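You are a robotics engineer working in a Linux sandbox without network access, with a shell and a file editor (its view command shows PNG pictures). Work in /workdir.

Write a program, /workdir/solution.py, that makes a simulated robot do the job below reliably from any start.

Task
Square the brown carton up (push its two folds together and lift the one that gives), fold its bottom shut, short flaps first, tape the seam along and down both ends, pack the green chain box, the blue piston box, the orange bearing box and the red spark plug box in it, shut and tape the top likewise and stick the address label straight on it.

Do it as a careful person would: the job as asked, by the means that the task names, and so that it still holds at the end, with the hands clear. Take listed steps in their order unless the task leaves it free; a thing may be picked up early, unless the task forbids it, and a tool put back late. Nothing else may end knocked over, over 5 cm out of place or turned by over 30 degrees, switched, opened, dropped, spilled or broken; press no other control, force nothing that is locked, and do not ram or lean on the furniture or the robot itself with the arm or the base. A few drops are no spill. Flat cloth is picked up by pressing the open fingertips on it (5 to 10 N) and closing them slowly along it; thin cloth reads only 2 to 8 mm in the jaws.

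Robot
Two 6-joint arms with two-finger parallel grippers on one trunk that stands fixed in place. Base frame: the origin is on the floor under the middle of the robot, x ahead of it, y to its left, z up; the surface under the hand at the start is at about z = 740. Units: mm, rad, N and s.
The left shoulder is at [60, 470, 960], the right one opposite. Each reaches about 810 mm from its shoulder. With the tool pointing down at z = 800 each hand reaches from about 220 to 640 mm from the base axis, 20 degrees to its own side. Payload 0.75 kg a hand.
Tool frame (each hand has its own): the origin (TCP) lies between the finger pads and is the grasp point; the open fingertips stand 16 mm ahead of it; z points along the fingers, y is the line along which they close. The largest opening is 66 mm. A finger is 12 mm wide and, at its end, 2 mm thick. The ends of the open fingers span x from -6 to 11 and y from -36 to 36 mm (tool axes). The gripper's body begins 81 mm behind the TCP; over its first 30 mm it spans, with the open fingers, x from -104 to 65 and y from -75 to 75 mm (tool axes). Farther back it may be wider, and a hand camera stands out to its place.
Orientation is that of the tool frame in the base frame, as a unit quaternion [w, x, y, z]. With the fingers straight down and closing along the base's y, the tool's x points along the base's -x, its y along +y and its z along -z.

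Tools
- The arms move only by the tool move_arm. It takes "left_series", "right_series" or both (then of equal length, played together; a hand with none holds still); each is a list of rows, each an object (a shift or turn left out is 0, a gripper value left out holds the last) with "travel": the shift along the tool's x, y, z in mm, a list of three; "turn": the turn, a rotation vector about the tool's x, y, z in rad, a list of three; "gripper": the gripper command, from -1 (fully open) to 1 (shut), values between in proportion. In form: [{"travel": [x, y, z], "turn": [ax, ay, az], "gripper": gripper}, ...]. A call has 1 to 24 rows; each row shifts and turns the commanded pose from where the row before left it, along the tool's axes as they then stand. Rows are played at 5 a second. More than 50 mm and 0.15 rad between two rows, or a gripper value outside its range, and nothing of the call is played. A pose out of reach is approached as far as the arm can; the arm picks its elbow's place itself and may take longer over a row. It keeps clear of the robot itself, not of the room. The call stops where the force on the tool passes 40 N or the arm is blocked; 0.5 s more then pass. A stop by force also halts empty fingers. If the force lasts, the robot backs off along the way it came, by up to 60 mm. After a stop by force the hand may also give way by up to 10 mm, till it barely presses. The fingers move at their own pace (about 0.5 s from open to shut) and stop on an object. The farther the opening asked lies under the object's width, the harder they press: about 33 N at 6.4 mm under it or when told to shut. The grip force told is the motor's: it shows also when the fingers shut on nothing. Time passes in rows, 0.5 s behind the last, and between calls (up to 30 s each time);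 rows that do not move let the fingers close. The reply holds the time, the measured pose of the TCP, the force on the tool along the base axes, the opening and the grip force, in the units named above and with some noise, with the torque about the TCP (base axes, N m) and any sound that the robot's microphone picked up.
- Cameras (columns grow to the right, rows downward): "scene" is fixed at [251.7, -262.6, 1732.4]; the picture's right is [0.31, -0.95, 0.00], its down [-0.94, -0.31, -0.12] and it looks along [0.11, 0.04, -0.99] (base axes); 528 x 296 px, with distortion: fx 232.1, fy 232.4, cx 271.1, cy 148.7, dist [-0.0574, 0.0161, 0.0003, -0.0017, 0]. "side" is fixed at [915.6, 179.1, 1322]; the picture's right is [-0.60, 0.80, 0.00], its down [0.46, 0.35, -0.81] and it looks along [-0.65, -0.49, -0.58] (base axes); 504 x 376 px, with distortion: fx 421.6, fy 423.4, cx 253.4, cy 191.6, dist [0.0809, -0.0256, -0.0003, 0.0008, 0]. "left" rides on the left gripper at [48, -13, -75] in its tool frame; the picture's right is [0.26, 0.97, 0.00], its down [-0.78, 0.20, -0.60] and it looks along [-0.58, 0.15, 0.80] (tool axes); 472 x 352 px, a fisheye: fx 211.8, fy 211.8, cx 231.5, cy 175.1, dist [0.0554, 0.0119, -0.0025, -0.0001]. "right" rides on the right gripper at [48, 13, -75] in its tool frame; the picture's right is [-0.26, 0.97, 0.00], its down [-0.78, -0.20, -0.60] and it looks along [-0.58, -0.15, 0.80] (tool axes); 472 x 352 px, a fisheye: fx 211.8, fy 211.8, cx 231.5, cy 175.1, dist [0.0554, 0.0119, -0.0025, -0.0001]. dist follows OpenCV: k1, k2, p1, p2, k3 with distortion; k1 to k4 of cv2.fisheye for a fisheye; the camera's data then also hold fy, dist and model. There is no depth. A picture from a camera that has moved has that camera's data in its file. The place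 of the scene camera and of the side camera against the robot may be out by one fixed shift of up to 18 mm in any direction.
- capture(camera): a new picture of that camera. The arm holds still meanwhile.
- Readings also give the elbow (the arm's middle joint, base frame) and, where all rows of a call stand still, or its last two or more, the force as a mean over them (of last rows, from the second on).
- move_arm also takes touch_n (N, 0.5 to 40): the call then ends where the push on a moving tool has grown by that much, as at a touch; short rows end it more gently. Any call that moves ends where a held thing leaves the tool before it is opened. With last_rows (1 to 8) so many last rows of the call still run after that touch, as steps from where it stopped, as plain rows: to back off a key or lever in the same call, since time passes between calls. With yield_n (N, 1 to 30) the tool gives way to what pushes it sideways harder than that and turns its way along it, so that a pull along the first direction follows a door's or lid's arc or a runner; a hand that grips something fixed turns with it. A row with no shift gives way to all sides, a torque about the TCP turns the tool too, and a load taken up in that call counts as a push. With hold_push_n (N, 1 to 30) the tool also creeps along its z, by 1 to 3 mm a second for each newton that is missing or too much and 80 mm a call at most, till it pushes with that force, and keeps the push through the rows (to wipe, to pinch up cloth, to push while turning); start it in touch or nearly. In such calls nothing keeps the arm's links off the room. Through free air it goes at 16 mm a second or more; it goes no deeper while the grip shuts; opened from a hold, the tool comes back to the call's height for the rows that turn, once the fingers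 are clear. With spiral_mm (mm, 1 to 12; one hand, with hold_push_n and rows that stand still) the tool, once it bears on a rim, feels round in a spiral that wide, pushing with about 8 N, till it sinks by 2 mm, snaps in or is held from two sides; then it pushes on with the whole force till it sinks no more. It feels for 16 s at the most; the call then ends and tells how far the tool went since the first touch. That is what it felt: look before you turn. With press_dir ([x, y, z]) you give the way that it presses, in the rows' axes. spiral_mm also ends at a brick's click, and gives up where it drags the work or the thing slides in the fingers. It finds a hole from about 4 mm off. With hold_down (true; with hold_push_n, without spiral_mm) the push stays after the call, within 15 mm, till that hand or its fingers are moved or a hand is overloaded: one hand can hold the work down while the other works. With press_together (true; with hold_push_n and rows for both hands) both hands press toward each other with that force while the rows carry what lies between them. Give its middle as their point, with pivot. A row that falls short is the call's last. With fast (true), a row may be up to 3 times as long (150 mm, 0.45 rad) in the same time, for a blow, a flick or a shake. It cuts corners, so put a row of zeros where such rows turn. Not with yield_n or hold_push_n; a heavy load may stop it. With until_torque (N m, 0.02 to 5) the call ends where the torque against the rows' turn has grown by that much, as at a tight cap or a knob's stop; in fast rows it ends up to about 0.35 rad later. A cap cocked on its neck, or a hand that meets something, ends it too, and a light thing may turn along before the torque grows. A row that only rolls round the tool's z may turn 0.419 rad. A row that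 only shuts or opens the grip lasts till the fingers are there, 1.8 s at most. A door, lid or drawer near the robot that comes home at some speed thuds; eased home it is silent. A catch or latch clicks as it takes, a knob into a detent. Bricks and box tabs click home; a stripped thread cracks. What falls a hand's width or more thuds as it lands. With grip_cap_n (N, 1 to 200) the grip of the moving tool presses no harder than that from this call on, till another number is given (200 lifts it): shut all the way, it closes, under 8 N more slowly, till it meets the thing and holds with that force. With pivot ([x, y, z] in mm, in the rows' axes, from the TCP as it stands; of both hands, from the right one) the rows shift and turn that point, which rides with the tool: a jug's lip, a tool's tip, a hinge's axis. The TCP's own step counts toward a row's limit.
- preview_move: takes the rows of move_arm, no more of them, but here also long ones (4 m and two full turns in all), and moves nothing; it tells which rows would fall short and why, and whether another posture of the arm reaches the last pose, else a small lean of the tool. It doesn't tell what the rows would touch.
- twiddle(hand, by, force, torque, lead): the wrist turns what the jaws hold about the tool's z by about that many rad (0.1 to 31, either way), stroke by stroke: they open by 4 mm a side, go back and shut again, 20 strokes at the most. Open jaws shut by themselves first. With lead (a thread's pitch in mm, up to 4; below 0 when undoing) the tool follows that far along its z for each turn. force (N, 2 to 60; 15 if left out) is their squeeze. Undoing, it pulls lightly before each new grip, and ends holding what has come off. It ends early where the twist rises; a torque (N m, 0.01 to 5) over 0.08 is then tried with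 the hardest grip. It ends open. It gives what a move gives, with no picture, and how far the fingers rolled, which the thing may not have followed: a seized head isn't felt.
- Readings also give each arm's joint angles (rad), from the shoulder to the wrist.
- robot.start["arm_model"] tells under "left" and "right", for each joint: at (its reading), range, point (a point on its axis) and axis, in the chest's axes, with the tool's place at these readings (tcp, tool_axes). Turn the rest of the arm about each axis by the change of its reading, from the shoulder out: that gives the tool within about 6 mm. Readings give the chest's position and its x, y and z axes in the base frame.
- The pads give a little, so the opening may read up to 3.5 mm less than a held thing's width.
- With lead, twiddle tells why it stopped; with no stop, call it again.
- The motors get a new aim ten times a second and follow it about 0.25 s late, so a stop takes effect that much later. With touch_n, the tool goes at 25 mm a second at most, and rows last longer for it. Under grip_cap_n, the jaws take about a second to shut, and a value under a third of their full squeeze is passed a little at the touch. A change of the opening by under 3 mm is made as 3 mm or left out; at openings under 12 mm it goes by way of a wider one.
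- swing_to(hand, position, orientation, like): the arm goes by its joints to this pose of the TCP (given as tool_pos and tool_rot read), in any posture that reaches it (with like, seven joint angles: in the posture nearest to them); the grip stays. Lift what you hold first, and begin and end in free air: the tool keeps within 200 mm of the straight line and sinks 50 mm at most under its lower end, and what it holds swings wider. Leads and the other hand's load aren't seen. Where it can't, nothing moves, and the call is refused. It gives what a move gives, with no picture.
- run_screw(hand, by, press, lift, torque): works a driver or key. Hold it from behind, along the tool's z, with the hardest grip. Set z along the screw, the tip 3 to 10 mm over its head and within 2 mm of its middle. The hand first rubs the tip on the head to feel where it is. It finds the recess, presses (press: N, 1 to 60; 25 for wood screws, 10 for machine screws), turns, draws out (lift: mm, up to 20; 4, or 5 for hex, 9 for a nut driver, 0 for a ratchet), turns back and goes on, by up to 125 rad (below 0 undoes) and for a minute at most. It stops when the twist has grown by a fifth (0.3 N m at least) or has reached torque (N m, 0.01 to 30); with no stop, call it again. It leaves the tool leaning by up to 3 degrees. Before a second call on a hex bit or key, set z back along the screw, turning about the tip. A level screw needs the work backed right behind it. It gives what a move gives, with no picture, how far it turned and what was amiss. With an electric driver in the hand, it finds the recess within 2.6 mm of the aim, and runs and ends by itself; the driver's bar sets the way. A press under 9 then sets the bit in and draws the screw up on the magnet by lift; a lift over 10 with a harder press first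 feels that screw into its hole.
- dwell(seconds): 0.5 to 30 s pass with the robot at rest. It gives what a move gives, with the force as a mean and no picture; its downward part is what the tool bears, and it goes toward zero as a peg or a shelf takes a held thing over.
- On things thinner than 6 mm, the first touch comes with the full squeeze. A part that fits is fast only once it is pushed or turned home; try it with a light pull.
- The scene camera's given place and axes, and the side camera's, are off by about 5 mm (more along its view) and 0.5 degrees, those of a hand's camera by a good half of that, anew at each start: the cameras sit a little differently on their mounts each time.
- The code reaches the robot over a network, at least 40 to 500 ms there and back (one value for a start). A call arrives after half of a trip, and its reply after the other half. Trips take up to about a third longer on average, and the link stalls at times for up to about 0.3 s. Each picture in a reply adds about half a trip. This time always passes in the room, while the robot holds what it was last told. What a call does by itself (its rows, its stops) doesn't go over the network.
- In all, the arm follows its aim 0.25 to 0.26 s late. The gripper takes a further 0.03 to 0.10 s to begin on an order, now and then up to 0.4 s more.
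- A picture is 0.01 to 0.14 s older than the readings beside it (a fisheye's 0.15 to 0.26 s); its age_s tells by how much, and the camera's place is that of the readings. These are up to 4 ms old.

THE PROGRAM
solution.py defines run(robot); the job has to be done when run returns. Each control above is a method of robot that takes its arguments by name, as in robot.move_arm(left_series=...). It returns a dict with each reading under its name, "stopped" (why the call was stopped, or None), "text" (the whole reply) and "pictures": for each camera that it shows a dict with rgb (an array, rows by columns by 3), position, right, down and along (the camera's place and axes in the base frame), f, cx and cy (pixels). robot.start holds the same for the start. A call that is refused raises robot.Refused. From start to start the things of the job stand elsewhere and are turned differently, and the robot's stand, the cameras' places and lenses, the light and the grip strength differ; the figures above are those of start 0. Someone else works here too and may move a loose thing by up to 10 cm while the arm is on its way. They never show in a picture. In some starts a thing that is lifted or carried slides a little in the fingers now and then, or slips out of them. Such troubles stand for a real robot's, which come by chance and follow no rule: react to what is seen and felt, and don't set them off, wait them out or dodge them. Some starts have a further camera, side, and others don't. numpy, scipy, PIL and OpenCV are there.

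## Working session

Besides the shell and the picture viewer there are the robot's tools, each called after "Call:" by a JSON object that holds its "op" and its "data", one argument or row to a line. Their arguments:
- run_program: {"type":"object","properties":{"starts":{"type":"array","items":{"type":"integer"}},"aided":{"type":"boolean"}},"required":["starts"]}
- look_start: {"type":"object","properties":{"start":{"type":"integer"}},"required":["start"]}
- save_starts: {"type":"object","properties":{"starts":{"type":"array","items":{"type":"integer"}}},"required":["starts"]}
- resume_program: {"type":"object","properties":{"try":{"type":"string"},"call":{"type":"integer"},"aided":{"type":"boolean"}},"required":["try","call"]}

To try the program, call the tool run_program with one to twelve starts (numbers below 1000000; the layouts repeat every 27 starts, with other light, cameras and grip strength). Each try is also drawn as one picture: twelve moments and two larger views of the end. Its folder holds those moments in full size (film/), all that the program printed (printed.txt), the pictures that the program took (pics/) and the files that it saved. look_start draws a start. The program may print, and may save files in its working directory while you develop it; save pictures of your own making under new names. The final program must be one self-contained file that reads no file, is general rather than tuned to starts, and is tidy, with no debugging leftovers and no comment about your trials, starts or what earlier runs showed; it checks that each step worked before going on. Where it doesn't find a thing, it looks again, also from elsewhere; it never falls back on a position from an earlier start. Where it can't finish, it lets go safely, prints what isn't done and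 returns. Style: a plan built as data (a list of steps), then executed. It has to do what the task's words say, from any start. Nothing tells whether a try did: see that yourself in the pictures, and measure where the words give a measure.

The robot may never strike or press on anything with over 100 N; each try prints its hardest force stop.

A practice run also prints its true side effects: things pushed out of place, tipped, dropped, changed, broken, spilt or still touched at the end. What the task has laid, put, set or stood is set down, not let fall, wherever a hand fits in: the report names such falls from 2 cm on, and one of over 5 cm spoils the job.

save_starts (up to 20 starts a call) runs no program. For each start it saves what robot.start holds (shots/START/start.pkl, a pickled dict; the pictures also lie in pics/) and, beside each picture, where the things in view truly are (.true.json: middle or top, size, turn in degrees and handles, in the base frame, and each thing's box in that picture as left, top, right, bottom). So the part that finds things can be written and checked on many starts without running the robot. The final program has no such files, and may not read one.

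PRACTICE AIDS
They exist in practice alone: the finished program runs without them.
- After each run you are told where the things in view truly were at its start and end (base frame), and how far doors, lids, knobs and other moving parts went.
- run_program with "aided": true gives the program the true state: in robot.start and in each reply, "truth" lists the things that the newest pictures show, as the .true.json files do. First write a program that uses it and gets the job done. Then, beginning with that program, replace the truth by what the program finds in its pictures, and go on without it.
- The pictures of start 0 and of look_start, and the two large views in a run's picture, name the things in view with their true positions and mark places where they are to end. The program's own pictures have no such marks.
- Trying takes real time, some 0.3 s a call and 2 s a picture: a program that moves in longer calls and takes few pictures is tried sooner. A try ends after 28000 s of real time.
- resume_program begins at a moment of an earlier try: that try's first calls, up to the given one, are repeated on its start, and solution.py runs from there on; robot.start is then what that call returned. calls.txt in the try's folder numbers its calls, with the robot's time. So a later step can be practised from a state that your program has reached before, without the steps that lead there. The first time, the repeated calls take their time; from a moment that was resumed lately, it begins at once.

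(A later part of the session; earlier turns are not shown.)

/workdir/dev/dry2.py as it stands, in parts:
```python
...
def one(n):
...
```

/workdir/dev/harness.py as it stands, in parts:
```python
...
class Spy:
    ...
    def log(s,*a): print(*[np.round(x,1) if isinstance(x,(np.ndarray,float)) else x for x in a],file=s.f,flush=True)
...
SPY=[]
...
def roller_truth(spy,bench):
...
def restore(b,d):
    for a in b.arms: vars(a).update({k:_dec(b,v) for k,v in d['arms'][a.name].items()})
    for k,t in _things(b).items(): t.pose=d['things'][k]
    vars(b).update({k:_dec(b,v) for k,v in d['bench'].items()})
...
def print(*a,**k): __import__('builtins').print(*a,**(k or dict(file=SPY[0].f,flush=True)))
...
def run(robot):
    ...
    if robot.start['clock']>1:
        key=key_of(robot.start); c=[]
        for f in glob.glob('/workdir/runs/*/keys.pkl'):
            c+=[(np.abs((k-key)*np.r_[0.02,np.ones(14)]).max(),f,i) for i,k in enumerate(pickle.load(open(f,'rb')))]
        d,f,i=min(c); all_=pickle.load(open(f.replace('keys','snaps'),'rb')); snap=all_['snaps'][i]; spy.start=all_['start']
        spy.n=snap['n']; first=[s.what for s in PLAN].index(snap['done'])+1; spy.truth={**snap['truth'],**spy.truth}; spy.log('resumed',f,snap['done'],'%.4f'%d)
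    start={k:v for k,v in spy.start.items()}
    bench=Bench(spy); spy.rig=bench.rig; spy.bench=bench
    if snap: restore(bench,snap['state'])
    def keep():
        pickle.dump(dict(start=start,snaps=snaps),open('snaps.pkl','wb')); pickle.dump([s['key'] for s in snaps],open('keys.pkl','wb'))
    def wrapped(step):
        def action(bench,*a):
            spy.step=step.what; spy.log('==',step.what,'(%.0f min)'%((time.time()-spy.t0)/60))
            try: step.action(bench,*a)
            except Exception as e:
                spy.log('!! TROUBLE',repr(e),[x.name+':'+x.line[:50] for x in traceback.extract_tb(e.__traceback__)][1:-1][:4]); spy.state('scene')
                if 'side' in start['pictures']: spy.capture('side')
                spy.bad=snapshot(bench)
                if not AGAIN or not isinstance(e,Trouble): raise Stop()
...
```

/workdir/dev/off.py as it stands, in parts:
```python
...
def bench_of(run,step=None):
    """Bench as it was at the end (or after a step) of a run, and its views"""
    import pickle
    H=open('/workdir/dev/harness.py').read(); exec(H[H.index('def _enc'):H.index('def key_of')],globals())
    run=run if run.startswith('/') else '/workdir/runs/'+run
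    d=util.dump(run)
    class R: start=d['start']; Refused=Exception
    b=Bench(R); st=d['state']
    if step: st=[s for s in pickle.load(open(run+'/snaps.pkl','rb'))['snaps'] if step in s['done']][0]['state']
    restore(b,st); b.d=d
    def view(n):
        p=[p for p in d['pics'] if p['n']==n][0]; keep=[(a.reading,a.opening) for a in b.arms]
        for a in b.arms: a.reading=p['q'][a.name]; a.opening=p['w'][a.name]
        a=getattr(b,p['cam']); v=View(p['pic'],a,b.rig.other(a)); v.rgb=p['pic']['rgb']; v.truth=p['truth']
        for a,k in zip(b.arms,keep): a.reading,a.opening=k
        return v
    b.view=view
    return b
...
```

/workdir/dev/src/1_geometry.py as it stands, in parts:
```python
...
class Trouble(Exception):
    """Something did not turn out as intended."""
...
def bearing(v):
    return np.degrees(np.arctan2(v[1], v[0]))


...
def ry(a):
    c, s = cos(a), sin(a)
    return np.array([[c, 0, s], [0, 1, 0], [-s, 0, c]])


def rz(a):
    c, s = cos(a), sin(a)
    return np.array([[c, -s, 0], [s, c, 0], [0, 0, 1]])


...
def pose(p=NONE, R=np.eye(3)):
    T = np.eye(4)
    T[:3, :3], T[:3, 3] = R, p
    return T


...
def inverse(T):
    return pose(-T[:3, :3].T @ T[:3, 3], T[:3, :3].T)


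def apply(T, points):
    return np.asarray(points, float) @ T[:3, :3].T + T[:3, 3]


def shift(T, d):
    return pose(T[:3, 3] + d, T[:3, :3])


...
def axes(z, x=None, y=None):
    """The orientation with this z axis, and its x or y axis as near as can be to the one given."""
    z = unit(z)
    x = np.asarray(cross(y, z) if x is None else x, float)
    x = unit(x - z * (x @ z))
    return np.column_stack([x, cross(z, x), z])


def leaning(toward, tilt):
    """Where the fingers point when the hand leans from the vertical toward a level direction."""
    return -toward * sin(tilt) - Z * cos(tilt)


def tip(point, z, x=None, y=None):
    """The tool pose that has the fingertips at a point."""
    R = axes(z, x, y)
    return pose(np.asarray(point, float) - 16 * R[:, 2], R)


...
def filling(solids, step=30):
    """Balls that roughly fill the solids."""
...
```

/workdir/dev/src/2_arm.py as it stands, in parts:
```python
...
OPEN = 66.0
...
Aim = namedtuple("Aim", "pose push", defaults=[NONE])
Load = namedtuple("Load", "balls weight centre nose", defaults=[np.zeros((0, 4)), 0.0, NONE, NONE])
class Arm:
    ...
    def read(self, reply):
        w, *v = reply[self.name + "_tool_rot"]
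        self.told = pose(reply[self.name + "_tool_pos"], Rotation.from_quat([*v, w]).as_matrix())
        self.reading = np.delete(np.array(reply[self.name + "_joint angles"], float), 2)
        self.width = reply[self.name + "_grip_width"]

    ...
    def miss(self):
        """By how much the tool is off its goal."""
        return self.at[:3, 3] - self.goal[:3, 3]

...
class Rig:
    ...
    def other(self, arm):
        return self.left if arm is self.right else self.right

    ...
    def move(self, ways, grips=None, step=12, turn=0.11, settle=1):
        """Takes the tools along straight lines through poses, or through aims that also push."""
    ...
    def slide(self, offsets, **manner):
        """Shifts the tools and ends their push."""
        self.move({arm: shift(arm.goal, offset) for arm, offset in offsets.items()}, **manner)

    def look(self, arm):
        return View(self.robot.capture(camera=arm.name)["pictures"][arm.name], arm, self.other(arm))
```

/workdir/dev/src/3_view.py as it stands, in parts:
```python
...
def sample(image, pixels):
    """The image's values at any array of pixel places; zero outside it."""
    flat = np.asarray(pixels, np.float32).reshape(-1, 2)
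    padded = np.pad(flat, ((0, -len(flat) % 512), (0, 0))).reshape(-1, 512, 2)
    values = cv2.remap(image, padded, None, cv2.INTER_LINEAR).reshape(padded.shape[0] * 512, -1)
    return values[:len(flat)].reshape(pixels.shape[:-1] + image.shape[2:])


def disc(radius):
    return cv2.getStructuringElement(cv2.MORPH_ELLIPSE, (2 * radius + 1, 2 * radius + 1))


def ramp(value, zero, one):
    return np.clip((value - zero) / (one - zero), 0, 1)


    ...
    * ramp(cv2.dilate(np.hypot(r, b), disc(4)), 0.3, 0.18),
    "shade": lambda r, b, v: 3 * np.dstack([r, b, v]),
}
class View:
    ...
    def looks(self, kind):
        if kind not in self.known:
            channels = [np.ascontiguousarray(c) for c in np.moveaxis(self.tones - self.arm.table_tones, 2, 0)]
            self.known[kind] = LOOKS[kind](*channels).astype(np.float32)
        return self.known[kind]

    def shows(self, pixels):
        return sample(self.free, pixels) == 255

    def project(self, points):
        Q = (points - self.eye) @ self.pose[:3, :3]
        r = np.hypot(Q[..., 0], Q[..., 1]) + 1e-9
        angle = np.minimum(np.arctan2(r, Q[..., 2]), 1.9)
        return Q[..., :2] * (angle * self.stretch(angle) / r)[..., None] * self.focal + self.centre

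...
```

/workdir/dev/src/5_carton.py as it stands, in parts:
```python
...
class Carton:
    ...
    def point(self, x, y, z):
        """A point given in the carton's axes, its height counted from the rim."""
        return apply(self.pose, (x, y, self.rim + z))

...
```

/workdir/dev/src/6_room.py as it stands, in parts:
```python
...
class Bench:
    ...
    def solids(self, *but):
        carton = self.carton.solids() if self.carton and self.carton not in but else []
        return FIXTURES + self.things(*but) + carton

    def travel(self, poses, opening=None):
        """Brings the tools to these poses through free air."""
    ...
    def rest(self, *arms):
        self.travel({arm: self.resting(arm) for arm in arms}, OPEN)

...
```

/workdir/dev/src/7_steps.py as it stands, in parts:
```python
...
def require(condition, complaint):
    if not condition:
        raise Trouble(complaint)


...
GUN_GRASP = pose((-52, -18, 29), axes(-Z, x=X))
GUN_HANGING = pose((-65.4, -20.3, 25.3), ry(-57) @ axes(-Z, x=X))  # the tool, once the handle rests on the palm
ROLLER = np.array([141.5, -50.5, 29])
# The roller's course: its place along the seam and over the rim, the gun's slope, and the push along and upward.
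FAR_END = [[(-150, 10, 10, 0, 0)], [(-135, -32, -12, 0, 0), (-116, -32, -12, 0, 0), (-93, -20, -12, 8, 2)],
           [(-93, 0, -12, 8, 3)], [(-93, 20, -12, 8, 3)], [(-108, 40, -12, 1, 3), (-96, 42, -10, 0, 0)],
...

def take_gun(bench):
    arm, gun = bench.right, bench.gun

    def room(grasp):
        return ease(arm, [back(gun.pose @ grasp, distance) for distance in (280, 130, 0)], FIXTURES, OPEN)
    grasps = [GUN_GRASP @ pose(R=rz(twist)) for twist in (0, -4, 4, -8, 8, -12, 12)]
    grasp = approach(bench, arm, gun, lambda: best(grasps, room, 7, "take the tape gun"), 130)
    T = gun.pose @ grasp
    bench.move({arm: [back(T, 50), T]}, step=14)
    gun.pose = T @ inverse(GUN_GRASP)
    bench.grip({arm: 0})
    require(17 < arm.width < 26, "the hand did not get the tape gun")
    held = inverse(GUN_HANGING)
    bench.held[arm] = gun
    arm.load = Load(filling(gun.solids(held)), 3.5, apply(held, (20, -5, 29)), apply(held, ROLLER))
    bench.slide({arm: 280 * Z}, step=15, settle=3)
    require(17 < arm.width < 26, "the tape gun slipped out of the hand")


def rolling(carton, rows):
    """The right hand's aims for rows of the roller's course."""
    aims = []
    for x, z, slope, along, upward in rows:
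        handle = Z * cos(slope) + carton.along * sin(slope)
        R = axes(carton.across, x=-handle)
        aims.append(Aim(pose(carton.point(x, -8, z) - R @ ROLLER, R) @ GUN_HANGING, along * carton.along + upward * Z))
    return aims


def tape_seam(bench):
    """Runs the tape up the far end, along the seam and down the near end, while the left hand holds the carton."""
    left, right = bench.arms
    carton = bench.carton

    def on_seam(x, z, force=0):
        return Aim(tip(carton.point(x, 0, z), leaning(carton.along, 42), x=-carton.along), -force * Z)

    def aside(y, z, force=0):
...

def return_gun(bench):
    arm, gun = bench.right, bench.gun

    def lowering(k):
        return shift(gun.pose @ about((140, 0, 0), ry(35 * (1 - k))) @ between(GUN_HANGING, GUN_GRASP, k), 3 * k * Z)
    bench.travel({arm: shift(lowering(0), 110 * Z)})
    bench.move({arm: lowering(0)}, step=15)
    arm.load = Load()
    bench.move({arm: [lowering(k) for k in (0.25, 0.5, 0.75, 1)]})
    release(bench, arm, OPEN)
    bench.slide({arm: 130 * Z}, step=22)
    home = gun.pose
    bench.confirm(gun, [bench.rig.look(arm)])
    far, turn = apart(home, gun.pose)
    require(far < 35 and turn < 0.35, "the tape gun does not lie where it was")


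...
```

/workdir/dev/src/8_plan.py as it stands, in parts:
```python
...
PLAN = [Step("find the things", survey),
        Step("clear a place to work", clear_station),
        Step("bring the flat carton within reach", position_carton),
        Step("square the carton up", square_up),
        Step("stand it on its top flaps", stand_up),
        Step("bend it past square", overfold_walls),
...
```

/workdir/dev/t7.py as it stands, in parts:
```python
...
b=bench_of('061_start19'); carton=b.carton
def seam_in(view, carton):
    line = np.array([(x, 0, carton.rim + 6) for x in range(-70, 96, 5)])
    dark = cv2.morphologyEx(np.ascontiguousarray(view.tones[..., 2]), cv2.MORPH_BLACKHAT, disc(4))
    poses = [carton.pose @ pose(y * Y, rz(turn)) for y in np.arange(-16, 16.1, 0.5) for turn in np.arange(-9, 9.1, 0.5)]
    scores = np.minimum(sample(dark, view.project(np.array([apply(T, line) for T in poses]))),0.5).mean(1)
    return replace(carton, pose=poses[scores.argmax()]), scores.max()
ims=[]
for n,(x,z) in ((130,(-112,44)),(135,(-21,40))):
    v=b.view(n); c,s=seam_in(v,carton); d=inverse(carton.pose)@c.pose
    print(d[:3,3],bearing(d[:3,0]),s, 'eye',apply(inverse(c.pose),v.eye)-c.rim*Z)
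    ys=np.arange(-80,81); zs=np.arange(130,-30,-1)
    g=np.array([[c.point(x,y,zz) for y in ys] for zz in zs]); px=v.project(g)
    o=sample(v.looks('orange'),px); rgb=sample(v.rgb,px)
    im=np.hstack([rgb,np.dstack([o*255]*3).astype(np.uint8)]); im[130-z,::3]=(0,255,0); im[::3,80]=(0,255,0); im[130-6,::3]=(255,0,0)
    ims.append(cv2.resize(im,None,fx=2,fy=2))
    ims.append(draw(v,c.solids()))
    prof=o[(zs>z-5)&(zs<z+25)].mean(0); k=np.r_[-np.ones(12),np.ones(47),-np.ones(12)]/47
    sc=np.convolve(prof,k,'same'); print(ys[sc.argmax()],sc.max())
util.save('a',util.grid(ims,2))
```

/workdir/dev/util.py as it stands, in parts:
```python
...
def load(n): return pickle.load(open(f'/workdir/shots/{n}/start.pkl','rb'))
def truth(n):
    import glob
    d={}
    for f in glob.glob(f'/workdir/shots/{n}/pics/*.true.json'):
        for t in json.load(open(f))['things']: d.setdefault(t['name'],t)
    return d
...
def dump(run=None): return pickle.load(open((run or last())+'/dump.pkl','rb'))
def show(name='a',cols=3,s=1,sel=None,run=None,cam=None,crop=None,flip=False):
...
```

View /workdir/v/a.png

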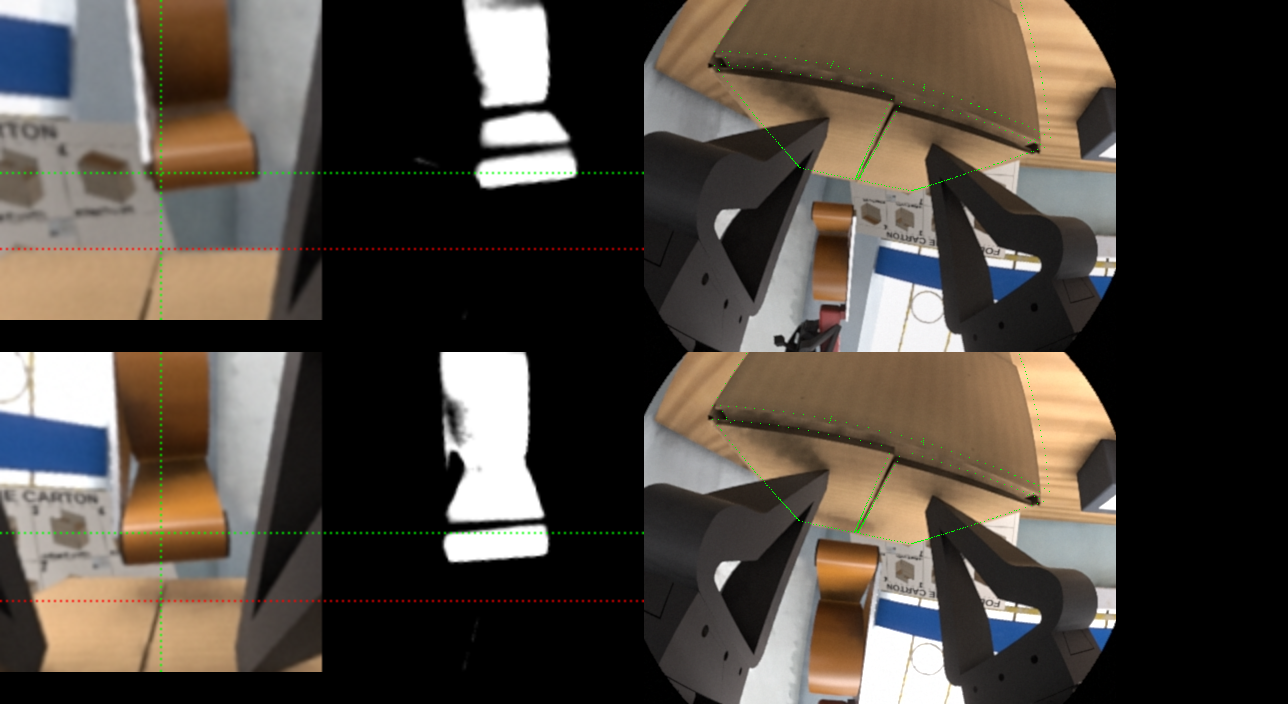

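```bash
cd /workdir; python - <<'E'
import re
p='dev/src/7_steps.py'; s=open(p).read()
s=s.replace("ry(-57) @ axes(-Z, x=X))","ry(-53) @ axes(-Z, x=X))")
a=s.index("FAR_END = "); b=s.index("def take_gun")
s=s[:a]+'''HOVER = [(-130, 35, -12, 0, 0)]
FAR_END = [[(-135, -28, -12, 0, 0), (-116, -28, -12, 0, 0), (-96, -24, -12, 6, 1)],
           [(-96, 0, -12, 6, 2)], [(-96, 20, -12, 6, 2)], [(-108, 40, -12, 1, 2), (-96, 42, -10, 0, 0)],
           [(-96, 20, -10, 0, -7)], [(-50, 18, -3, 3, -7)], [(-10, 18, 0, 3, -7)], [(25, 18, 0, 3, -7)]]
SEAM = [(60, 18, 25, 0, -7), (72, 18, 50, 0, -7), (80, 18, 72, 0, -7)]
NEAR_END = [[(110, 18, 74, 0, -6)], [(130, 14, 76, 0, 0), (130, 5, 76, 0, 0)], [(118, 5, 76, 0, 0), (106, 8, 76, -5, 0)],
            [(106, -12, 76, -5, 0)]]
CUTTING = [[(112, -16, 55, -4, 0), (116, -24, 35, -4, 0), (130, -30, 25, 0, 0)],
           [(170, -20, 25, 0, 0), (185, 70, 20, 0, 0)]]


'''+s[b:]
s=s.replace("carton.point(x, -8, z) - R @ ROLLER","carton.point(x, 0, z) - R @ ROLLER")
a=s.index("def tape_seam"); b=s.index("def return_gun")
s=s[:a]+'''def seam_in(view, carton):
    """The shut carton, shifted and turned so that its seam lies on the dark line that a view from its end shows."""
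    line = [(x, 0, carton.rim + 6) for x in range(-70, 96, 5)]
    poses = [carton.pose @ pose(y * Y, rz(turn)) for y, turn in product(np.arange(-16, 17), np.arange(-9, 9.5, 0.5))]
    pixels = view.project(np.array([apply(T, line) for T in poses]))
    return replace(carton, pose=poses[sample(view.looks("crack"), pixels).mean(1).argmax()])


def steer(bench):
    """The left hand's camera sees the seam and the roller: returns the track that brings the one over the other."""
    view, arm = bench.rig.look(bench.left), bench.right
    carton = seam_in(view, bench.carton)
    x, y, z = apply(inverse(carton.pose) @ arm.at, arm.load.nose)
    sides = np.arange(-70, 71)
    grid = apply(carton.pose, [[(x, side, z + rise) for side in sides] for rise in range(-4, 24, 2)])
    band = np.r_[-np.ones(12), np.ones(47), -np.ones(12)] / 47
    scores = np.convolve(sample(view.looks("orange"), view.project(grid)).mean(0), band, "same")
    print('      steer x%.0f z%.0f model %.0f seen %.0f k%.2f seam'%(x,z-carton.rim,y,sides[scores.argmax()],scores.max()),(inverse(bench.carton.pose)@carton.pose)[1,3].round(1),round(bearing(carton.along)-bearing(bench.carton.along),1))
    require(scores.max() > 0.25, "the tape gun's roller is not to be seen")
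    return replace(carton, pose=shift(carton.pose, (y - sides[scores.argmax()]) * carton.across))


def tape_seam(bench):
    """Runs the tape up the far end, along the seam and down the near end, while the left hand holds the carton."""
    left, right = bench.arms
    carton = bench.carton

    def on_seam(x, z, force=0):
        return Aim(tip(carton.point(x, 0, z), leaning(carton.along, 42), x=carton.along), -force * Z)

    def aside(y, z, force=0):
        toward = rz(25) @ -carton.across
        return Aim(tip(carton.point(-30, y, z), leaning(toward, 50), x=-toward), -force * Z)
    bench.travel({left: on_seam(70, 90)}, OPEN)
    bench.move({left: [on_seam(70, 50), on_seam(70, 25, 10)]}, step=10, settle=0)
    bench.move({left: on_seam(70, 8, 18)}, {left: 50}, step=6)
    require(left.miss[2] < 12, "the long flaps did not go down")
    bench.carton = carton = replace(carton, long=90, short=90)
    bench.travel({right: rolling(carton, HOVER)})
    bench.move({right: rolling(steer(bench), HOVER)})
    track = steer(bench)
    bench.rig.sounds.clear()
    for leg in FAR_END:
        bench.move({right: rolling(track, leg)}, step=8)
        if leg[-1][1] > 10:
            track = steer(bench)
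    require("rip" in bench.rig.sounds, "the tape did not take")
    bench.move({left: on_seam(85, 35)}, step=10, settle=0)
    bench.slide({left: 20 * carton.along - 120 * carton.across}, grips={left: 0}, step=25, settle=0)
    bench.travel({left: aside(-100, 56)}, 0)
    bench.move({left: [aside(-50, 30), aside(-50, 6), aside(-50, 6, 15)]})
    bench.move({right: rolling(track, SEAM)}, step=8)
    for leg in NEAR_END:
        bench.move({right: rolling(track, leg)}, step=8)
    bench.rig.sounds.clear()
    for leg in CUTTING:
        bench.move({right: rolling(track, leg)}, step=12)
    bench.move({left: aside(-85, 60)}, step=15, settle=0)
    bench.rest(left)


'''+s[b:]
open(p,'w').write(s)
p='dev/src/3_view.py'; s=open(p).read()
s=s.replace('''    "shade": lambda''','''    "crack": lambda r, b, v: ramp(cv2.morphologyEx(v, cv2.MORPH_BLACKHAT, disc(4)), 0, 0.5),
    "shade": lambda''')
open(p,'w').write(s)
p='dev/harness.py'; s=open(p).read()
s=s.replace("    if snap: restore(bench,snap['state'])","""    if snap:
        restore(bench,snap['state'])
        if bench.held.get(bench.right) is bench.gun:
            held=inverse(GUN_HANGING); bench.right.load=Load(filling(bench.gun.solids(held)), 3.5, apply(held, (20, -5, 29)), apply(held, ROLLER))""")
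open(p,'w').write(s)
E
cd dev; timeout 500 python - <<'E'
import sys; sys.argv=['x']
import dry2
dry2.steer=lambda b:b.carton
dry2.inspect_tape=lambda b:None
dry2.PLAN[:]=[s for s in dry2.PLAN if 'inspect' not in s.what]
for n in (19,3,13): dry2.one(n)
E
cd ..; dev/build "STOP='inspect'" TRACE=True
```

```text
19 e225 797s/7s arms 5 bend it past square | room 2 square the carton up right | {} flat [405. -80.] -90>[405. -80.] -90 pack:o>[385 -60] pack:b>[385 -40] pack:g>[385 -40] pack:r>[385 -40]
3 e279 818s/13s arms 5 bend it past square | room 15 tape the top seam right | {'pack the orange bearing boxl': 7} flat [ 539. -138.] -88>[ 429. -118.] -96 pack:o>[379 -40] pack:b>[379 -40] pack:g>[379 -40] pack:r>[379 -40]
13 e183 818s/7s arms 5 bend it past square | room 3 square the carton up right | {} clea:b>[470  20] flat [ 347. -207.] -85>[ 357. -209.] -77 pack:o>[390 -60] pack:b>[390 -40] pack:r>[390 -40]
1993 solution.py
```

Call:
{"op": "resume_program", "data": {
  "try": "055_start19",
  "call": 114,
  "aided": true
}}

```text
start 19: the program ran to its end; ended at 398 s after 58 calls; force stops 0; side effects: none; picture: runs/062_start19/film.png
truly, at the start (base frame, mm): brown carton middle [405.0, -80.0, 742.0], turned -90.0 degrees; green chain box middle [299.0, 87.0, 751.0], turned -84.0 degrees; brown carton inside top [360.0, -80.0, 813.0], turned -90.0 degrees; blue piston box middle [319.0, 219.0, 761.0], turned 156.0 degrees; orange bearing box middle [482.0, 279.0, 750.0], turned -90.0 degrees; red spark plug box middle [361.0, 304.0, 752.0], turned 171.0 degrees; address label middle [550.0, 220.0, 815.0], turned -90.0 degrees; brown carton left bottom flap middle [323.0, -50.0, 748.0], turned to 0.0 degrees (shut 90.0, open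 0.0); brown carton front bottom flap middle [319.0, -80.0, 742.0], turned to 0.0 degrees (shut 90.0, open 0.0); brown carton left wall middle [405.0, -50.0, 748.0], turned to 2.0 degrees (shut 90.0, open 0.0); brown carton back bottom flap middle [319.0, -220.0, 751.0], turned to 0.0 degrees (shut 90.0, open 0.0); brown carton left top flap middle [487.0, -50.0, 748.0], turned to 0.0 degrees (shut 90.0, open 0.0); brown carton back wall middle [405.0, -220.0, 751.0], turned to 178.0 degrees (shut 90.0, open 0.0); brown carton front top flap middle [491.0, -80.0, 742.0], turned to 0.0 degrees (shut 90.0, open 0.0); brown carton back top flap middle [491.0, -220.0, 751.0], turned to 0.0 degrees (shut 90.0, open 0.0); label feeder middle [576.0, 220.0, 777.0], turned -90.0 degrees
truly, at the end (base frame, mm): brown carton middle [357.0, -165.0, 861.0], turned -35.0 degrees; green chain box middle [299.0, 87.0, 751.0], turned -84.0 degrees; brown carton inside top [397.0, -106.0, 906.0], turned -35.0 degrees; blue piston box middle [319.0, 219.0, 761.0], turned 156.0 degrees; orange bearing box middle [482.0, 279.0, 750.0], turned -90.0 degrees; red spark plug box middle [361.0, 304.0, 752.0], turned 171.0 degrees; address label middle [550.0, 220.0, 815.0], turned -90.0 degrees; red tape gun middle [413.0, -499.0, 769.0], turned -1.0 degrees; white linen tray middle [385.0, 510.0, 760.0], turned -90.0 degrees; brown carton right wall middle [483.0, -165.0, 861.0], turned to 87.7 degrees (shut 90.0, open 0.0); brown carton right bottom flap middle [455.0, -144.0, 908.0], turned to 90.0 degrees (shut 90.0, open 0.0); brown carton front bottom flap middle [377.0, -135.0, 912.0], turned to 90.3 degrees (shut 90.0, open 0.0); label feeder middle [576.0, 220.0, 777.0], turned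 -90.0 degrees; brown carton right top flap middle [484.0, -166.0, 779.0], turned to -1.0 degrees (shut 90.0, open 0.0); brown carton front top flap middle [357.0, -164.0, 775.0], turned to 1.2 degrees (shut 90.0, open 0.0); brown carton back bottom flap middle [422.0, -79.0, 912.0], turned to 90.3 degrees (shut 90.0, open 0.0)
truly, parts that move: brown carton left bottom flap turns from 90 (shut) to 0 (open) degrees: 0 at the start, 0 to 90.2 on the way, 90 at the end; brown carton front bottom flap turns from 90 (shut) to 0 (open) degrees: 0 at the start, 0 to 90.4 on the way, 90.3 at the end; brown carton left wall turns from 90 (shut) to 0 (open) degrees: 2 at the start, 2 to 88 on the way, 87.7 at the end; brown carton back bottom flap turns from 90 (shut) to 0 (open) degrees: 0 at the start, 0 to 90.4 on the way, 90.3 at the end; brown carton left top flap turns from 90 (shut) to 0 (open) degrees: 0 at the start, -1.3 to 0 on the way, -1.2 at the end; brown carton back wall turns from 90 (shut) to 0 (open) degrees: 178 at the start, 92 to 178 on the way, 92.3 at the end; brown carton front top flap turns from 90 (shut) to 0 (open) degrees: 0 at the start, 0 to 3.9 on the way, 1.2 at the end; brown carton back top flap turns from 90 (shut) to 0 (open) degrees: 0 at the start, 0 to 1.6 on the way, 1.4 at the end
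```

```bash
cd /workdir; f=$(ls -d runs/* | tail -1); grep -v -E "^#[0-9]+ [0-9]+s L" $f/log.txt | sed -E 's/^(#[0-9]+) [0-9]+s R \[[^]]*\]/\1/' | cut -c1-170
```

```text
resumed /workdir/runs/055_start19/keys.pkl take the tape gun for the bottom 0.0000
== tape the bottom seam (0 min)
#118 e[ 1 -4 -2] w21.9
#119 e[ 2 -5 -3] w21.9
      steer x-132 z33 model 1 seen 2 k0.71 seam 2.0 0.0
#121 e[ 3 -4 -5] w21.9
      roller true [-133    4   30] model [-132    2   31] aim [-130    1   35] twist [0 0 0] carton [5 0] 0
      steer x-132 z31 model -0 seen 2 k0.75 seam 2.0 0.0
#124 e[ 2 -1 -7] p[-5  4  1] w23.4 heard: rip
      roller true [-119    6  -41] model [-97   0 -31] aim [-96   0 -24] twist [-5  0  6] carton [5 0] 0
#126 e[ 2 -1 -6] p[-5  4  2] w23.4 heard: rip
      roller true [-118    6  -14] model [-97   0  -5] aim [-96   0   0] twist [-5 -1  6] carton [5 0] 0
#128 e[-11  15   3] p[-5  4  2] w21.6 heard: rip
      roller true [-70 -16  21] model [-73  -5  25] aim [-96   0  20] twist [7 1 0] carton [5 0] 0
      steer x-74 z25 model -4 seen -10 k0.69 seam 1.0 1.0
#131 e[ 5 -3 -8] w21.9
      roller true [-96   6  31] model [-97   7  36] aim [-96   5  42] twist [0 1 0] carton [5 0] 0
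      steer x-97 z36 model 5 seen 1 k0.71 seam 2.0 0.0
#134 e[ 4 -4 -2] p[ 0  0 -7] w21.9
      roller true [-92   7  18] model [-99   6  19] aim [-96   6  20] twist [ 0  0 -2] carton [5 0] 0
      steer x-99 z19 model 5 seen 6 k0.77 seam 2.0 0.5
#137 e[-4  5  0] p[-2  2 -7] w21.9 heard: rip, rip
      roller true [-31   0  18] model [-39  -3  19] aim [-50   0  18] twist [ 0  0 -2] carton [5 0] 0
      steer x-39 z19 model -5 seen -2 k0.77 seam 2.0 0.0
#140 e[-4  4  1] p[-2  2 -7] w21.9 heard: rip
      roller true [ 6 -2 17] model [ 0 -3 20] aim [-10  -1  18] twist [ 1  0 -2] carton [5 0] 0
      steer x0 z20 model -5 seen -2 k0.76 seam 2.0 0.0
#143 e[-5  5  1] p[-2  2 -7] w21.9 heard: rip
      roller true [44 -2 17] model [36 -2 19] aim [25 -1 18] twist [ 1  0 -2] carton [4 1] 0
      steer x36 z19 model -4 seen 0 k0.73 seam 1.0 1.0
#150 e[-3  0  1] p[ 0  0 -7] w22.2 heard: rip
#151 e[ 3 -3 -6] p[ 0  0 -7] w22.2 heard: rip
      roller true [70  5 15] model [76  2 12] aim [80 -1 18] twist [1 0 3] carton [ 5 -2] 0
#153 e[-2 -1 -6] p[ 0  0 -6] w22.2
      roller true [115  14  -1] model [111   1  12] aim [110  -1  18] twist [ 0 -2 -1] carton [ 5 -2] 0
#155 e[ 3 -1  0] w21.9
      roller true [127   9  -5] model [127  -1   5] aim [130   0   5] twist [ 0 -2 -1] carton [ 5 -2] 0
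#157 e[ 3  0 -8] p[ 4 -3  0] w23.4 heard: snap, rip
      roller true [116   7 -26] model [103  -2   1] aim [106  -1   8] twist [ 0 -3 -7] carton [2 0] 1
#159 e[6 1 1] p[ 4 -3  0] w23.4 heard: rip
      roller true [114   5 -38] model [102  -5 -12] aim [106  -1 -12] twist [ 0 -3 -6] carton [2 0] 1
#161 e[-1  1 -5] w22.8
      roller true [152   0 -43] model [129   1 -35] aim [130   0 -30] twist [-1  0 -6] carton [2 0] 1
#163 e[-4  0  1] w22.8 heard: snap
      roller true [209  -2  63] model [188   2  71] aim [185   1  70] twist [-1  0 -5] carton [2 0] 1
   T#167 pic24 BB:90 BW:92 FB:90 LB:90 LW:87 RB:90 | carton [357, -165, 861] y-35.0 t90 | inside [397, -106, 906] y-35.0 tNone | gun [239, 9, 1121] y-33.0 t90
   -> resume at 168
== put the tape gun back after the bottom (5 min)
#169 e[ 0 -1 -5] w21.9
#170 e[0 0 0] w0.0 stopped in row 21 (right hand): the held thing left the tool; the commanded pose is now the measured one
!! TROUBLE Trouble('a move ended early (stopped in row 21 (right hand): the held thing left the tool; the commanded pose is now the measured one)') ['return_gun:bench.tra
   T#171 pic25 BB:90 FB:90 FT:1 RB:90 RT:-1 RW:87 | carton [357, -165, 861] y-35.0 t90 | inside [397, -106, 906] y-35.0 tNone | gun [413, -499, 769] y-1.0 t0
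```

```bash
cd /workdir/dev; python -c "
import util
P=util.dump()['pics']
print([(i,p['name'],p['cam']) for i,p in enumerate(P)][-6:])
print(util.truth(19)['red tape gun'])
util.show('a',2,1.5,sel=range(len(P)-4,len(P)))
"; tail -12 ../runs/062_start19/calls.txt | cut -c1-200; cat ../runs/062_start19/printed.txt | tail
```

```text
[(21, '#160', 'scene'), (22, '#162', 'scene'), (23, '#164', 'scene'), (24, '#167', 'scene'), (25, '#171', 'scene'), (26, '#172', 'side')]
161 370.8 s move_arm
162 371.3 s capture
163 375.1 s move_arm
164 375.6 s capture
165 377.9 s move_arm
166 382.1 s move_arm
167 382.6 s capture
168 384.3 s dwell
169 390.1 s move_arm
170 395.9 s move_arm
171 396.4 s capture
172 397.1 s captureTraceback (most recent call last):
  File "<string>", line 5, in <module>
    print(util.truth(19)['red tape gun'])
          ~~~~~~~~~~~~~~^^^^^^^^^^^^^^^^
KeyError: 'red tape gun'
```

View /workdir/v/a.png

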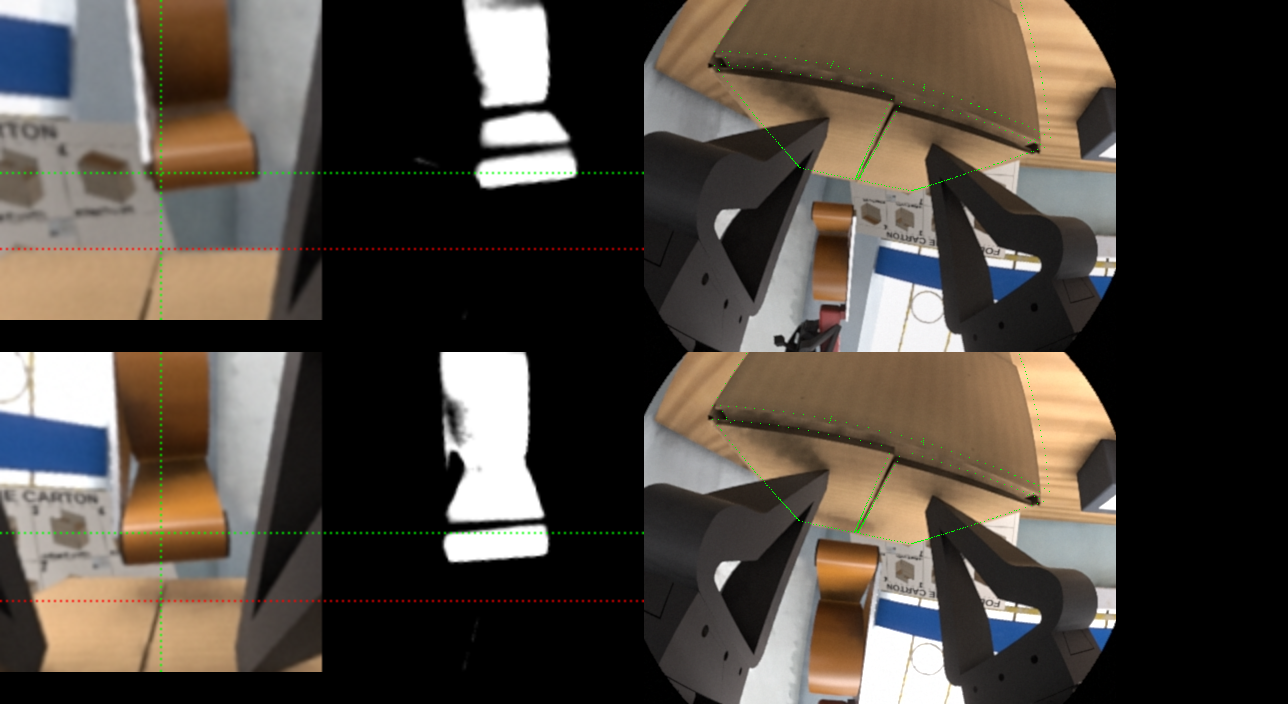

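```bash
cd /workdir/dev; python -c "
import util
P=util.dump()['pics']
util.show('a',2,1.5,sel=range(len(P)-4,len(P)))
"; grep -h "gun" ../runs/055_start19/log.txt | cut -c1-220 | head; grep -h -E "^#16[5-9]|^#170" ../runs/062_start19/log.txt | cut -c1-100
```

```text
== take the tape gun for the bottom (2 min)
   find tape gun True 1.33 [ 434. -459.] 10 err [-4.8 -3.1] -0.1
   T#113 pic7 BB:46 BW:92 FB:46 LB:88 LT:-1 LW:88 RB:88 RW:88 | carton [355, -161, 861] y-36.0 t90 | inside [398, -103, 906] y-36.0 tNone | gun [429, -458, 998] y11.0 t51
   T#143 pic8 BB:90 BW:92 FB:90 LB:90 LW:87 RB:90 | carton [357, -174, 861] y-32.0 t90 | inside [396, -113, 906] y-32.0 tNone | gun [239, 11, 1122] y-52.0 t86
#165 378s L [478 -58 959] e[ 3 -1 -9] w0.0
#166 382s L [ 321  333 1027] e[1 3 3] w66.0
#169 390s R [ 453 -279 1144] e[ 0 -1 -5] w21.9
#170 396s R [ 434 -482  991] e[0 0 0] w0.0 stopped in row 21 (right hand): the held thing left the t
```

View /workdir/v/a.png

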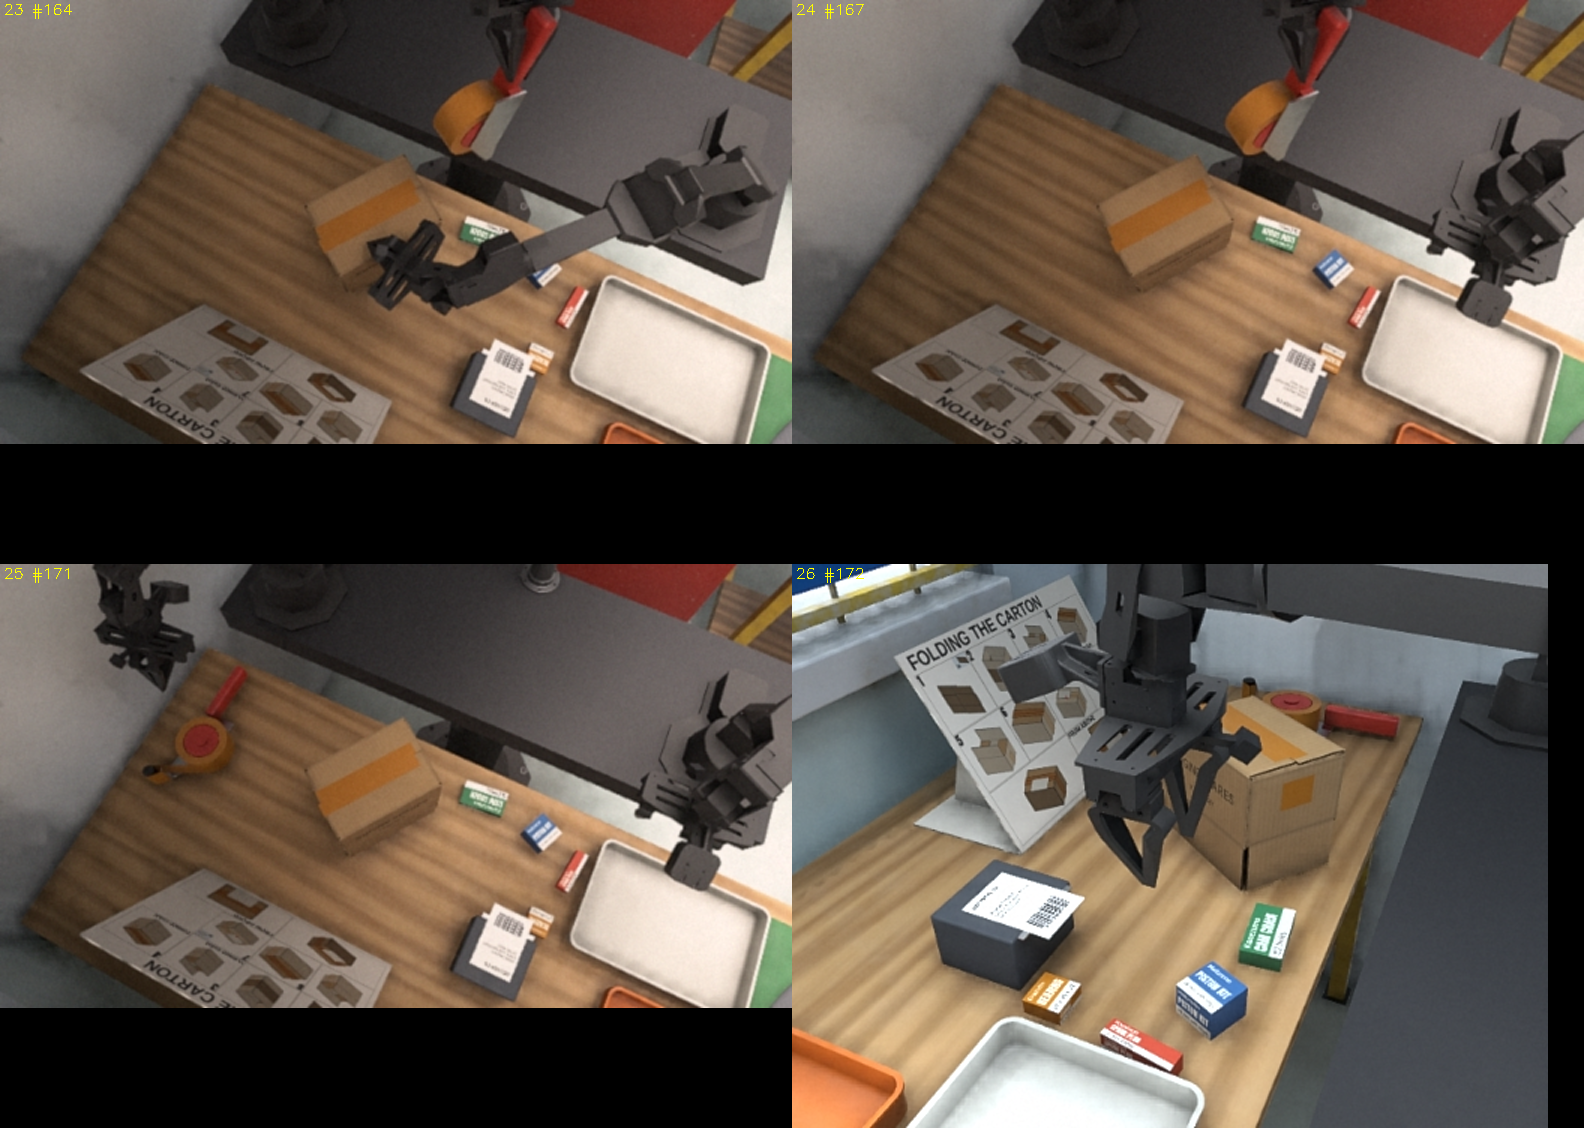

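```bash
cd /workdir
cat > dev/patch.py <<'E'
def tape_seam(bench):
    left, right = bench.arms; spy=SPY[0]
    carton = bench.carton
    def on_seam(x, z, force=0):
        return Aim(tip(carton.point(x, 0, z), leaning(carton.along, 42), x=carton.along), -force * Z)
    bench.travel({left: on_seam(70, 90)}, OPEN)
    bench.move({left: [on_seam(70, 50), on_seam(70, 25, 10)]}, step=10, settle=0)
    bench.move({left: on_seam(70, 8, 18)}, {left: 50}, step=6)
    bench.carton = carton = replace(carton, long=90, short=90)
    bench.travel({right: rolling(carton, [(-70,45,0,0,0)])})
    track=steer(bench)
    def off(y): return replace(track,pose=shift(track.pose,y*track.across))
    for x,sign in ((-80,1),(-20,-1)):
        for y in (26,21,17,13,9,5):
            bench.rig.sounds.clear(); print('trial y',sign*y)
            bench.move({right: rolling(off(sign*y), [(x,40,0,0,0),(x,20,0,0,-7),(x+8,18,0,1,-7)])},step=10,settle=2)
            steer(bench)
            bench.move({right: rolling(off(sign*y), [(x+8,40,0,0,0)])})
            if 'rip' in bench.rig.sounds: break
        bench.move({right: rolling(track, [(x,130,0,0,0),(x,45,0,0,0)])},step=25)
        track=steer(bench)
    x=-80
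    for z,f in ((24,0),(20,0),(18,1),(18,2),(18,3),(18,4),(18,5),(18,6)):
        bench.rig.sounds.clear(); print('trial f',z,f)
        bench.move({right: rolling(track, [(x,z,0,0,-f)])},step=10,settle=2)
        roller_truth(spy,bench)
        if 'rip' in bench.rig.sounds: break
    raise Trouble('end')
PLAN=[s._replace(action=tape_seam) if s.what.startswith('tape') else s for s in PLAN]
E
dev/build
```

```text
2020 solution.py
```

Call:
{"op": "resume_program", "data": {
  "try": "055_start19",
  "call": 114,
  "aided": true
}}

```text
start 19: the program ran to its end; ended at 334 s after 27 calls; force stops 0; side effects: carton back bottom is still touched; carton front bottom is still touched; tape gun is still touched; picture: runs/063_start19/film.png
truly, at the start (base frame, mm): brown carton middle [405.0, -80.0, 742.0], turned -90.0 degrees; green chain box middle [299.0, 87.0, 751.0], turned -84.0 degrees; brown carton inside top [360.0, -80.0, 813.0], turned -90.0 degrees; blue piston box middle [319.0, 219.0, 761.0], turned 156.0 degrees; orange bearing box middle [482.0, 279.0, 750.0], turned -90.0 degrees; red spark plug box middle [361.0, 304.0, 752.0], turned 171.0 degrees; address label middle [550.0, 220.0, 815.0], turned -90.0 degrees; brown carton left bottom flap middle [323.0, -50.0, 748.0], turned to 0.0 degrees (shut 90.0, open 0.0); brown carton front bottom flap middle [319.0, -80.0, 742.0], turned to 0.0 degrees (shut 90.0, open 0.0); brown carton left wall middle [405.0, -50.0, 748.0], turned to 2.0 degrees (shut 90.0, open 0.0); brown carton back bottom flap middle [319.0, -220.0, 751.0], turned to 0.0 degrees (shut 90.0, open 0.0); brown carton left top flap middle [487.0, -50.0, 748.0], turned to 0.0 degrees (shut 90.0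, open 0.0); brown carton back wall middle [405.0, -220.0, 751.0], turned to 178.0 degrees (shut 90.0, open 0.0); brown carton front top flap middle [491.0, -80.0, 742.0], turned to 0.0 degrees (shut 90.0, open 0.0); brown carton back top flap middle [491.0, -220.0, 751.0], turned to 0.0 degrees (shut 90.0, open 0.0); label feeder middle [576.0, 220.0, 777.0], turned -90.0 degrees
truly, at the end (base frame, mm): brown carton middle [353.0, -165.0, 861.0], turned -36.0 degrees; green chain box middle [299.0, 87.0, 751.0], turned -84.0 degrees; brown carton inside top [395.0, -107.0, 906.0], turned -36.0 degrees; blue piston box middle [319.0, 219.0, 761.0], turned 156.0 degrees; orange bearing box middle [482.0, 279.0, 750.0], turned -90.0 degrees; red spark plug box middle [361.0, 304.0, 752.0], turned 171.0 degrees; address label middle [550.0, 220.0, 815.0], turned -90.0 degrees; brown carton left bottom flap middle [343.0, -70.0, 908.0], turned to 90.2 degrees (shut 90.0, open 0.0); brown carton left wall middle [315.0, -48.0, 861.0], turned to 87.7 degrees (shut 90.0, open 0.0); brown carton front bottom flap middle [374.0, -136.0, 912.0], turned to 90.3 degrees (shut 90.0, open 0.0); red tape gun middle [492.0, -180.0, 1091.0], turned -136.0 degrees; brown carton back bottom flap middle [421.0, -81.0, 912.0], turned to 90.4 degrees (shut 90.0, open 0.0); brown carton back wall middle [442.0, -52.0, 861.0], turned to 92.3 degrees (shut 90.0, open 0.0); brown carton right bottom flap middle [452.0, -146.0, 908.0], turned to 90.3 degrees (shut 90.0, open 0.0); brown carton left top flap middle [315.0, -48.0, 779.0], turned to -1.2 degrees (shut 90.0, open 0.0); brown carton back top flap middle [442.0, -51.0, 775.0], turned to -1.9 degrees (shut 90.0, open 0.0)
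truly, parts that move: brown carton left bottom flap turns from 90 (shut) to 0 (open) degrees: 0 at the start, 0 to 90.2 on the way, 90.2 at the end; brown carton front bottom flap turns from 90 (shut) to 0 (open) degrees: 0 at the start, 0 to 90.4 on the way, 90.3 at the end; brown carton left wall turns from 90 (shut) to 0 (open) degrees: 2 at the start, 2 to 88 on the way, 87.7 at the end; brown carton back bottom flap turns from 90 (shut) to 0 (open) degrees: 0 at the start, 0 to 90.4 on the way, 90.4 at the end; brown carton left top flap turns from 90 (shut) to 0 (open) degrees: 0 at the start, -1.3 to 0 on the way, -1.2 at the end; brown carton back wall turns from 90 (shut) to 0 (open) degrees: 178 at the start, 92 to 178 on the way, 92.3 at the end; brown carton front top flap turns from 90 (shut) to 0 (open) degrees: 0 at the start, 0 to 4.5 on the way, 4.4 at the end; brown carton back top flap turns from 90 (shut) to 0 (open) degrees: 0 at the start, -1.9 to 0 on the way, -1.9 at the end
```

```bash
cd /workdir; cat > dev/t <<'E'
#!/bin/bash
cd /workdir; f=${1:-$(ls -d runs/* | tail -1)}; grep -v -E "^#[0-9]+ [0-9]+s L" $f/log.txt | sed -E 's/^(#[0-9]+) [0-9]+s R \[[^]]*\]/\1/; s/ +/ /g; s/ carton \[[^]]*\] -?[0-9]+$//' | cut -c1-170
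E
chmod +x dev/t; dev/t
```

```text
resumed /workdir/runs/055_start19/keys.pkl take the tape gun for the bottom 0.0000
== tape the bottom seam (0 min)
#118 e[ 1 -3 -7] w21.9
#119 e[ 2 -6 -6] w21.9
#120 e[ 0 -6 -2] w21.9
 steer x-71 z44 model 3 seen 17 k0.80 seam 3.0 0.5
trial y 26
#122 e[ 4 -3 -2] p[-1 1 -7] w21.9
 steer x-75 z16 model 11 seen 26 k0.80 seam 3.0 0.0
#124 e[ 1 -3 -3] w21.9
trial y 21
#125 e[ 2 -2 -3] p[-1 1 -7] w21.9
 steer x-73 z16 model 8 seen 25 k0.79 seam 3.0 0.0
#127 e[ 1 -3 -2] w21.9
trial y 17
#128 e[ 3 -1 -3] p[-1 1 -7] w21.9
 steer x-73 z15 model 5 seen 24 k0.78 seam 2.0 1.0
#130 e[-1 -2 -2] w21.9
trial y 13
#131 e[ 2 -2 -3] p[-1 1 -7] w21.9
 steer x-73 z16 model 1 seen 23 k0.77 seam 3.0 0.5
#133 e[-1 -2 -3] w21.9
trial y 9
#134 e[ 1 -1 -4] p[-1 1 -7] w21.9
 steer x-71 z15 model -5 seen 20 k0.77 seam 3.0 0.5
#136 e[-1 -2 -2] w21.9
trial y 5
#137 e[ 4 -2 -3] p[-1 1 -7] w21.9
 steer x-74 z15 model -9 seen 17 k0.77 seam 3.0 0.5
#139 e[ 0 -2 -1] w21.9
!! TROUBLE Trouble('the right arm cannot follow its way') ['tape_seam:bench.move({right: rolling(track, [(x,130,0,0,0),(', '_traced:_move(self,ways,*a,**k); spy=SPY[0]']
 T#140 pic7 BB:90 BW:92 FB:90 FT:4 LB:90 LT:-1 LW:87 RB:90 | carton [353, -165, 861] y-36.0 t90 | inside [395, -107, 906] y-36.0 tNone | gun [492, -180, 1091] y-136.0 t83
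```

```bash
cd /workdir; sed -i 's/ry(-53) @ axes(-Z, x=X))/ry(-50) @ axes(-Z, x=X))/' dev/src/7_steps.py; python - <<'E'
p='/workdir/dev/patch.py'; s=open(p).read()
s=s.replace("for y in (26,21,17,13,9,5):","for y in (19,16,13,10,7):")
s=s.replace("""            steer(bench)
            bench.move({right: rolling(off(sign*y), [(x+8,40,0,0,0)])})""","""            track=steer(bench)
            bench.move({right: rolling(off(sign*y), [(x+8,40,0,0,0)])})""")
s=s.replace("[(x,130,0,0,0),(x,45,0,0,0)]","[(30,75,0,0,0),(-130,60,-10,0,0),(-40,45,0,0,0)]")
s=s.replace("    x=-80\n","    x=-50\n")
open(p,'w').write(s)
E
dev/build
```

```text
2020 solution.py
```

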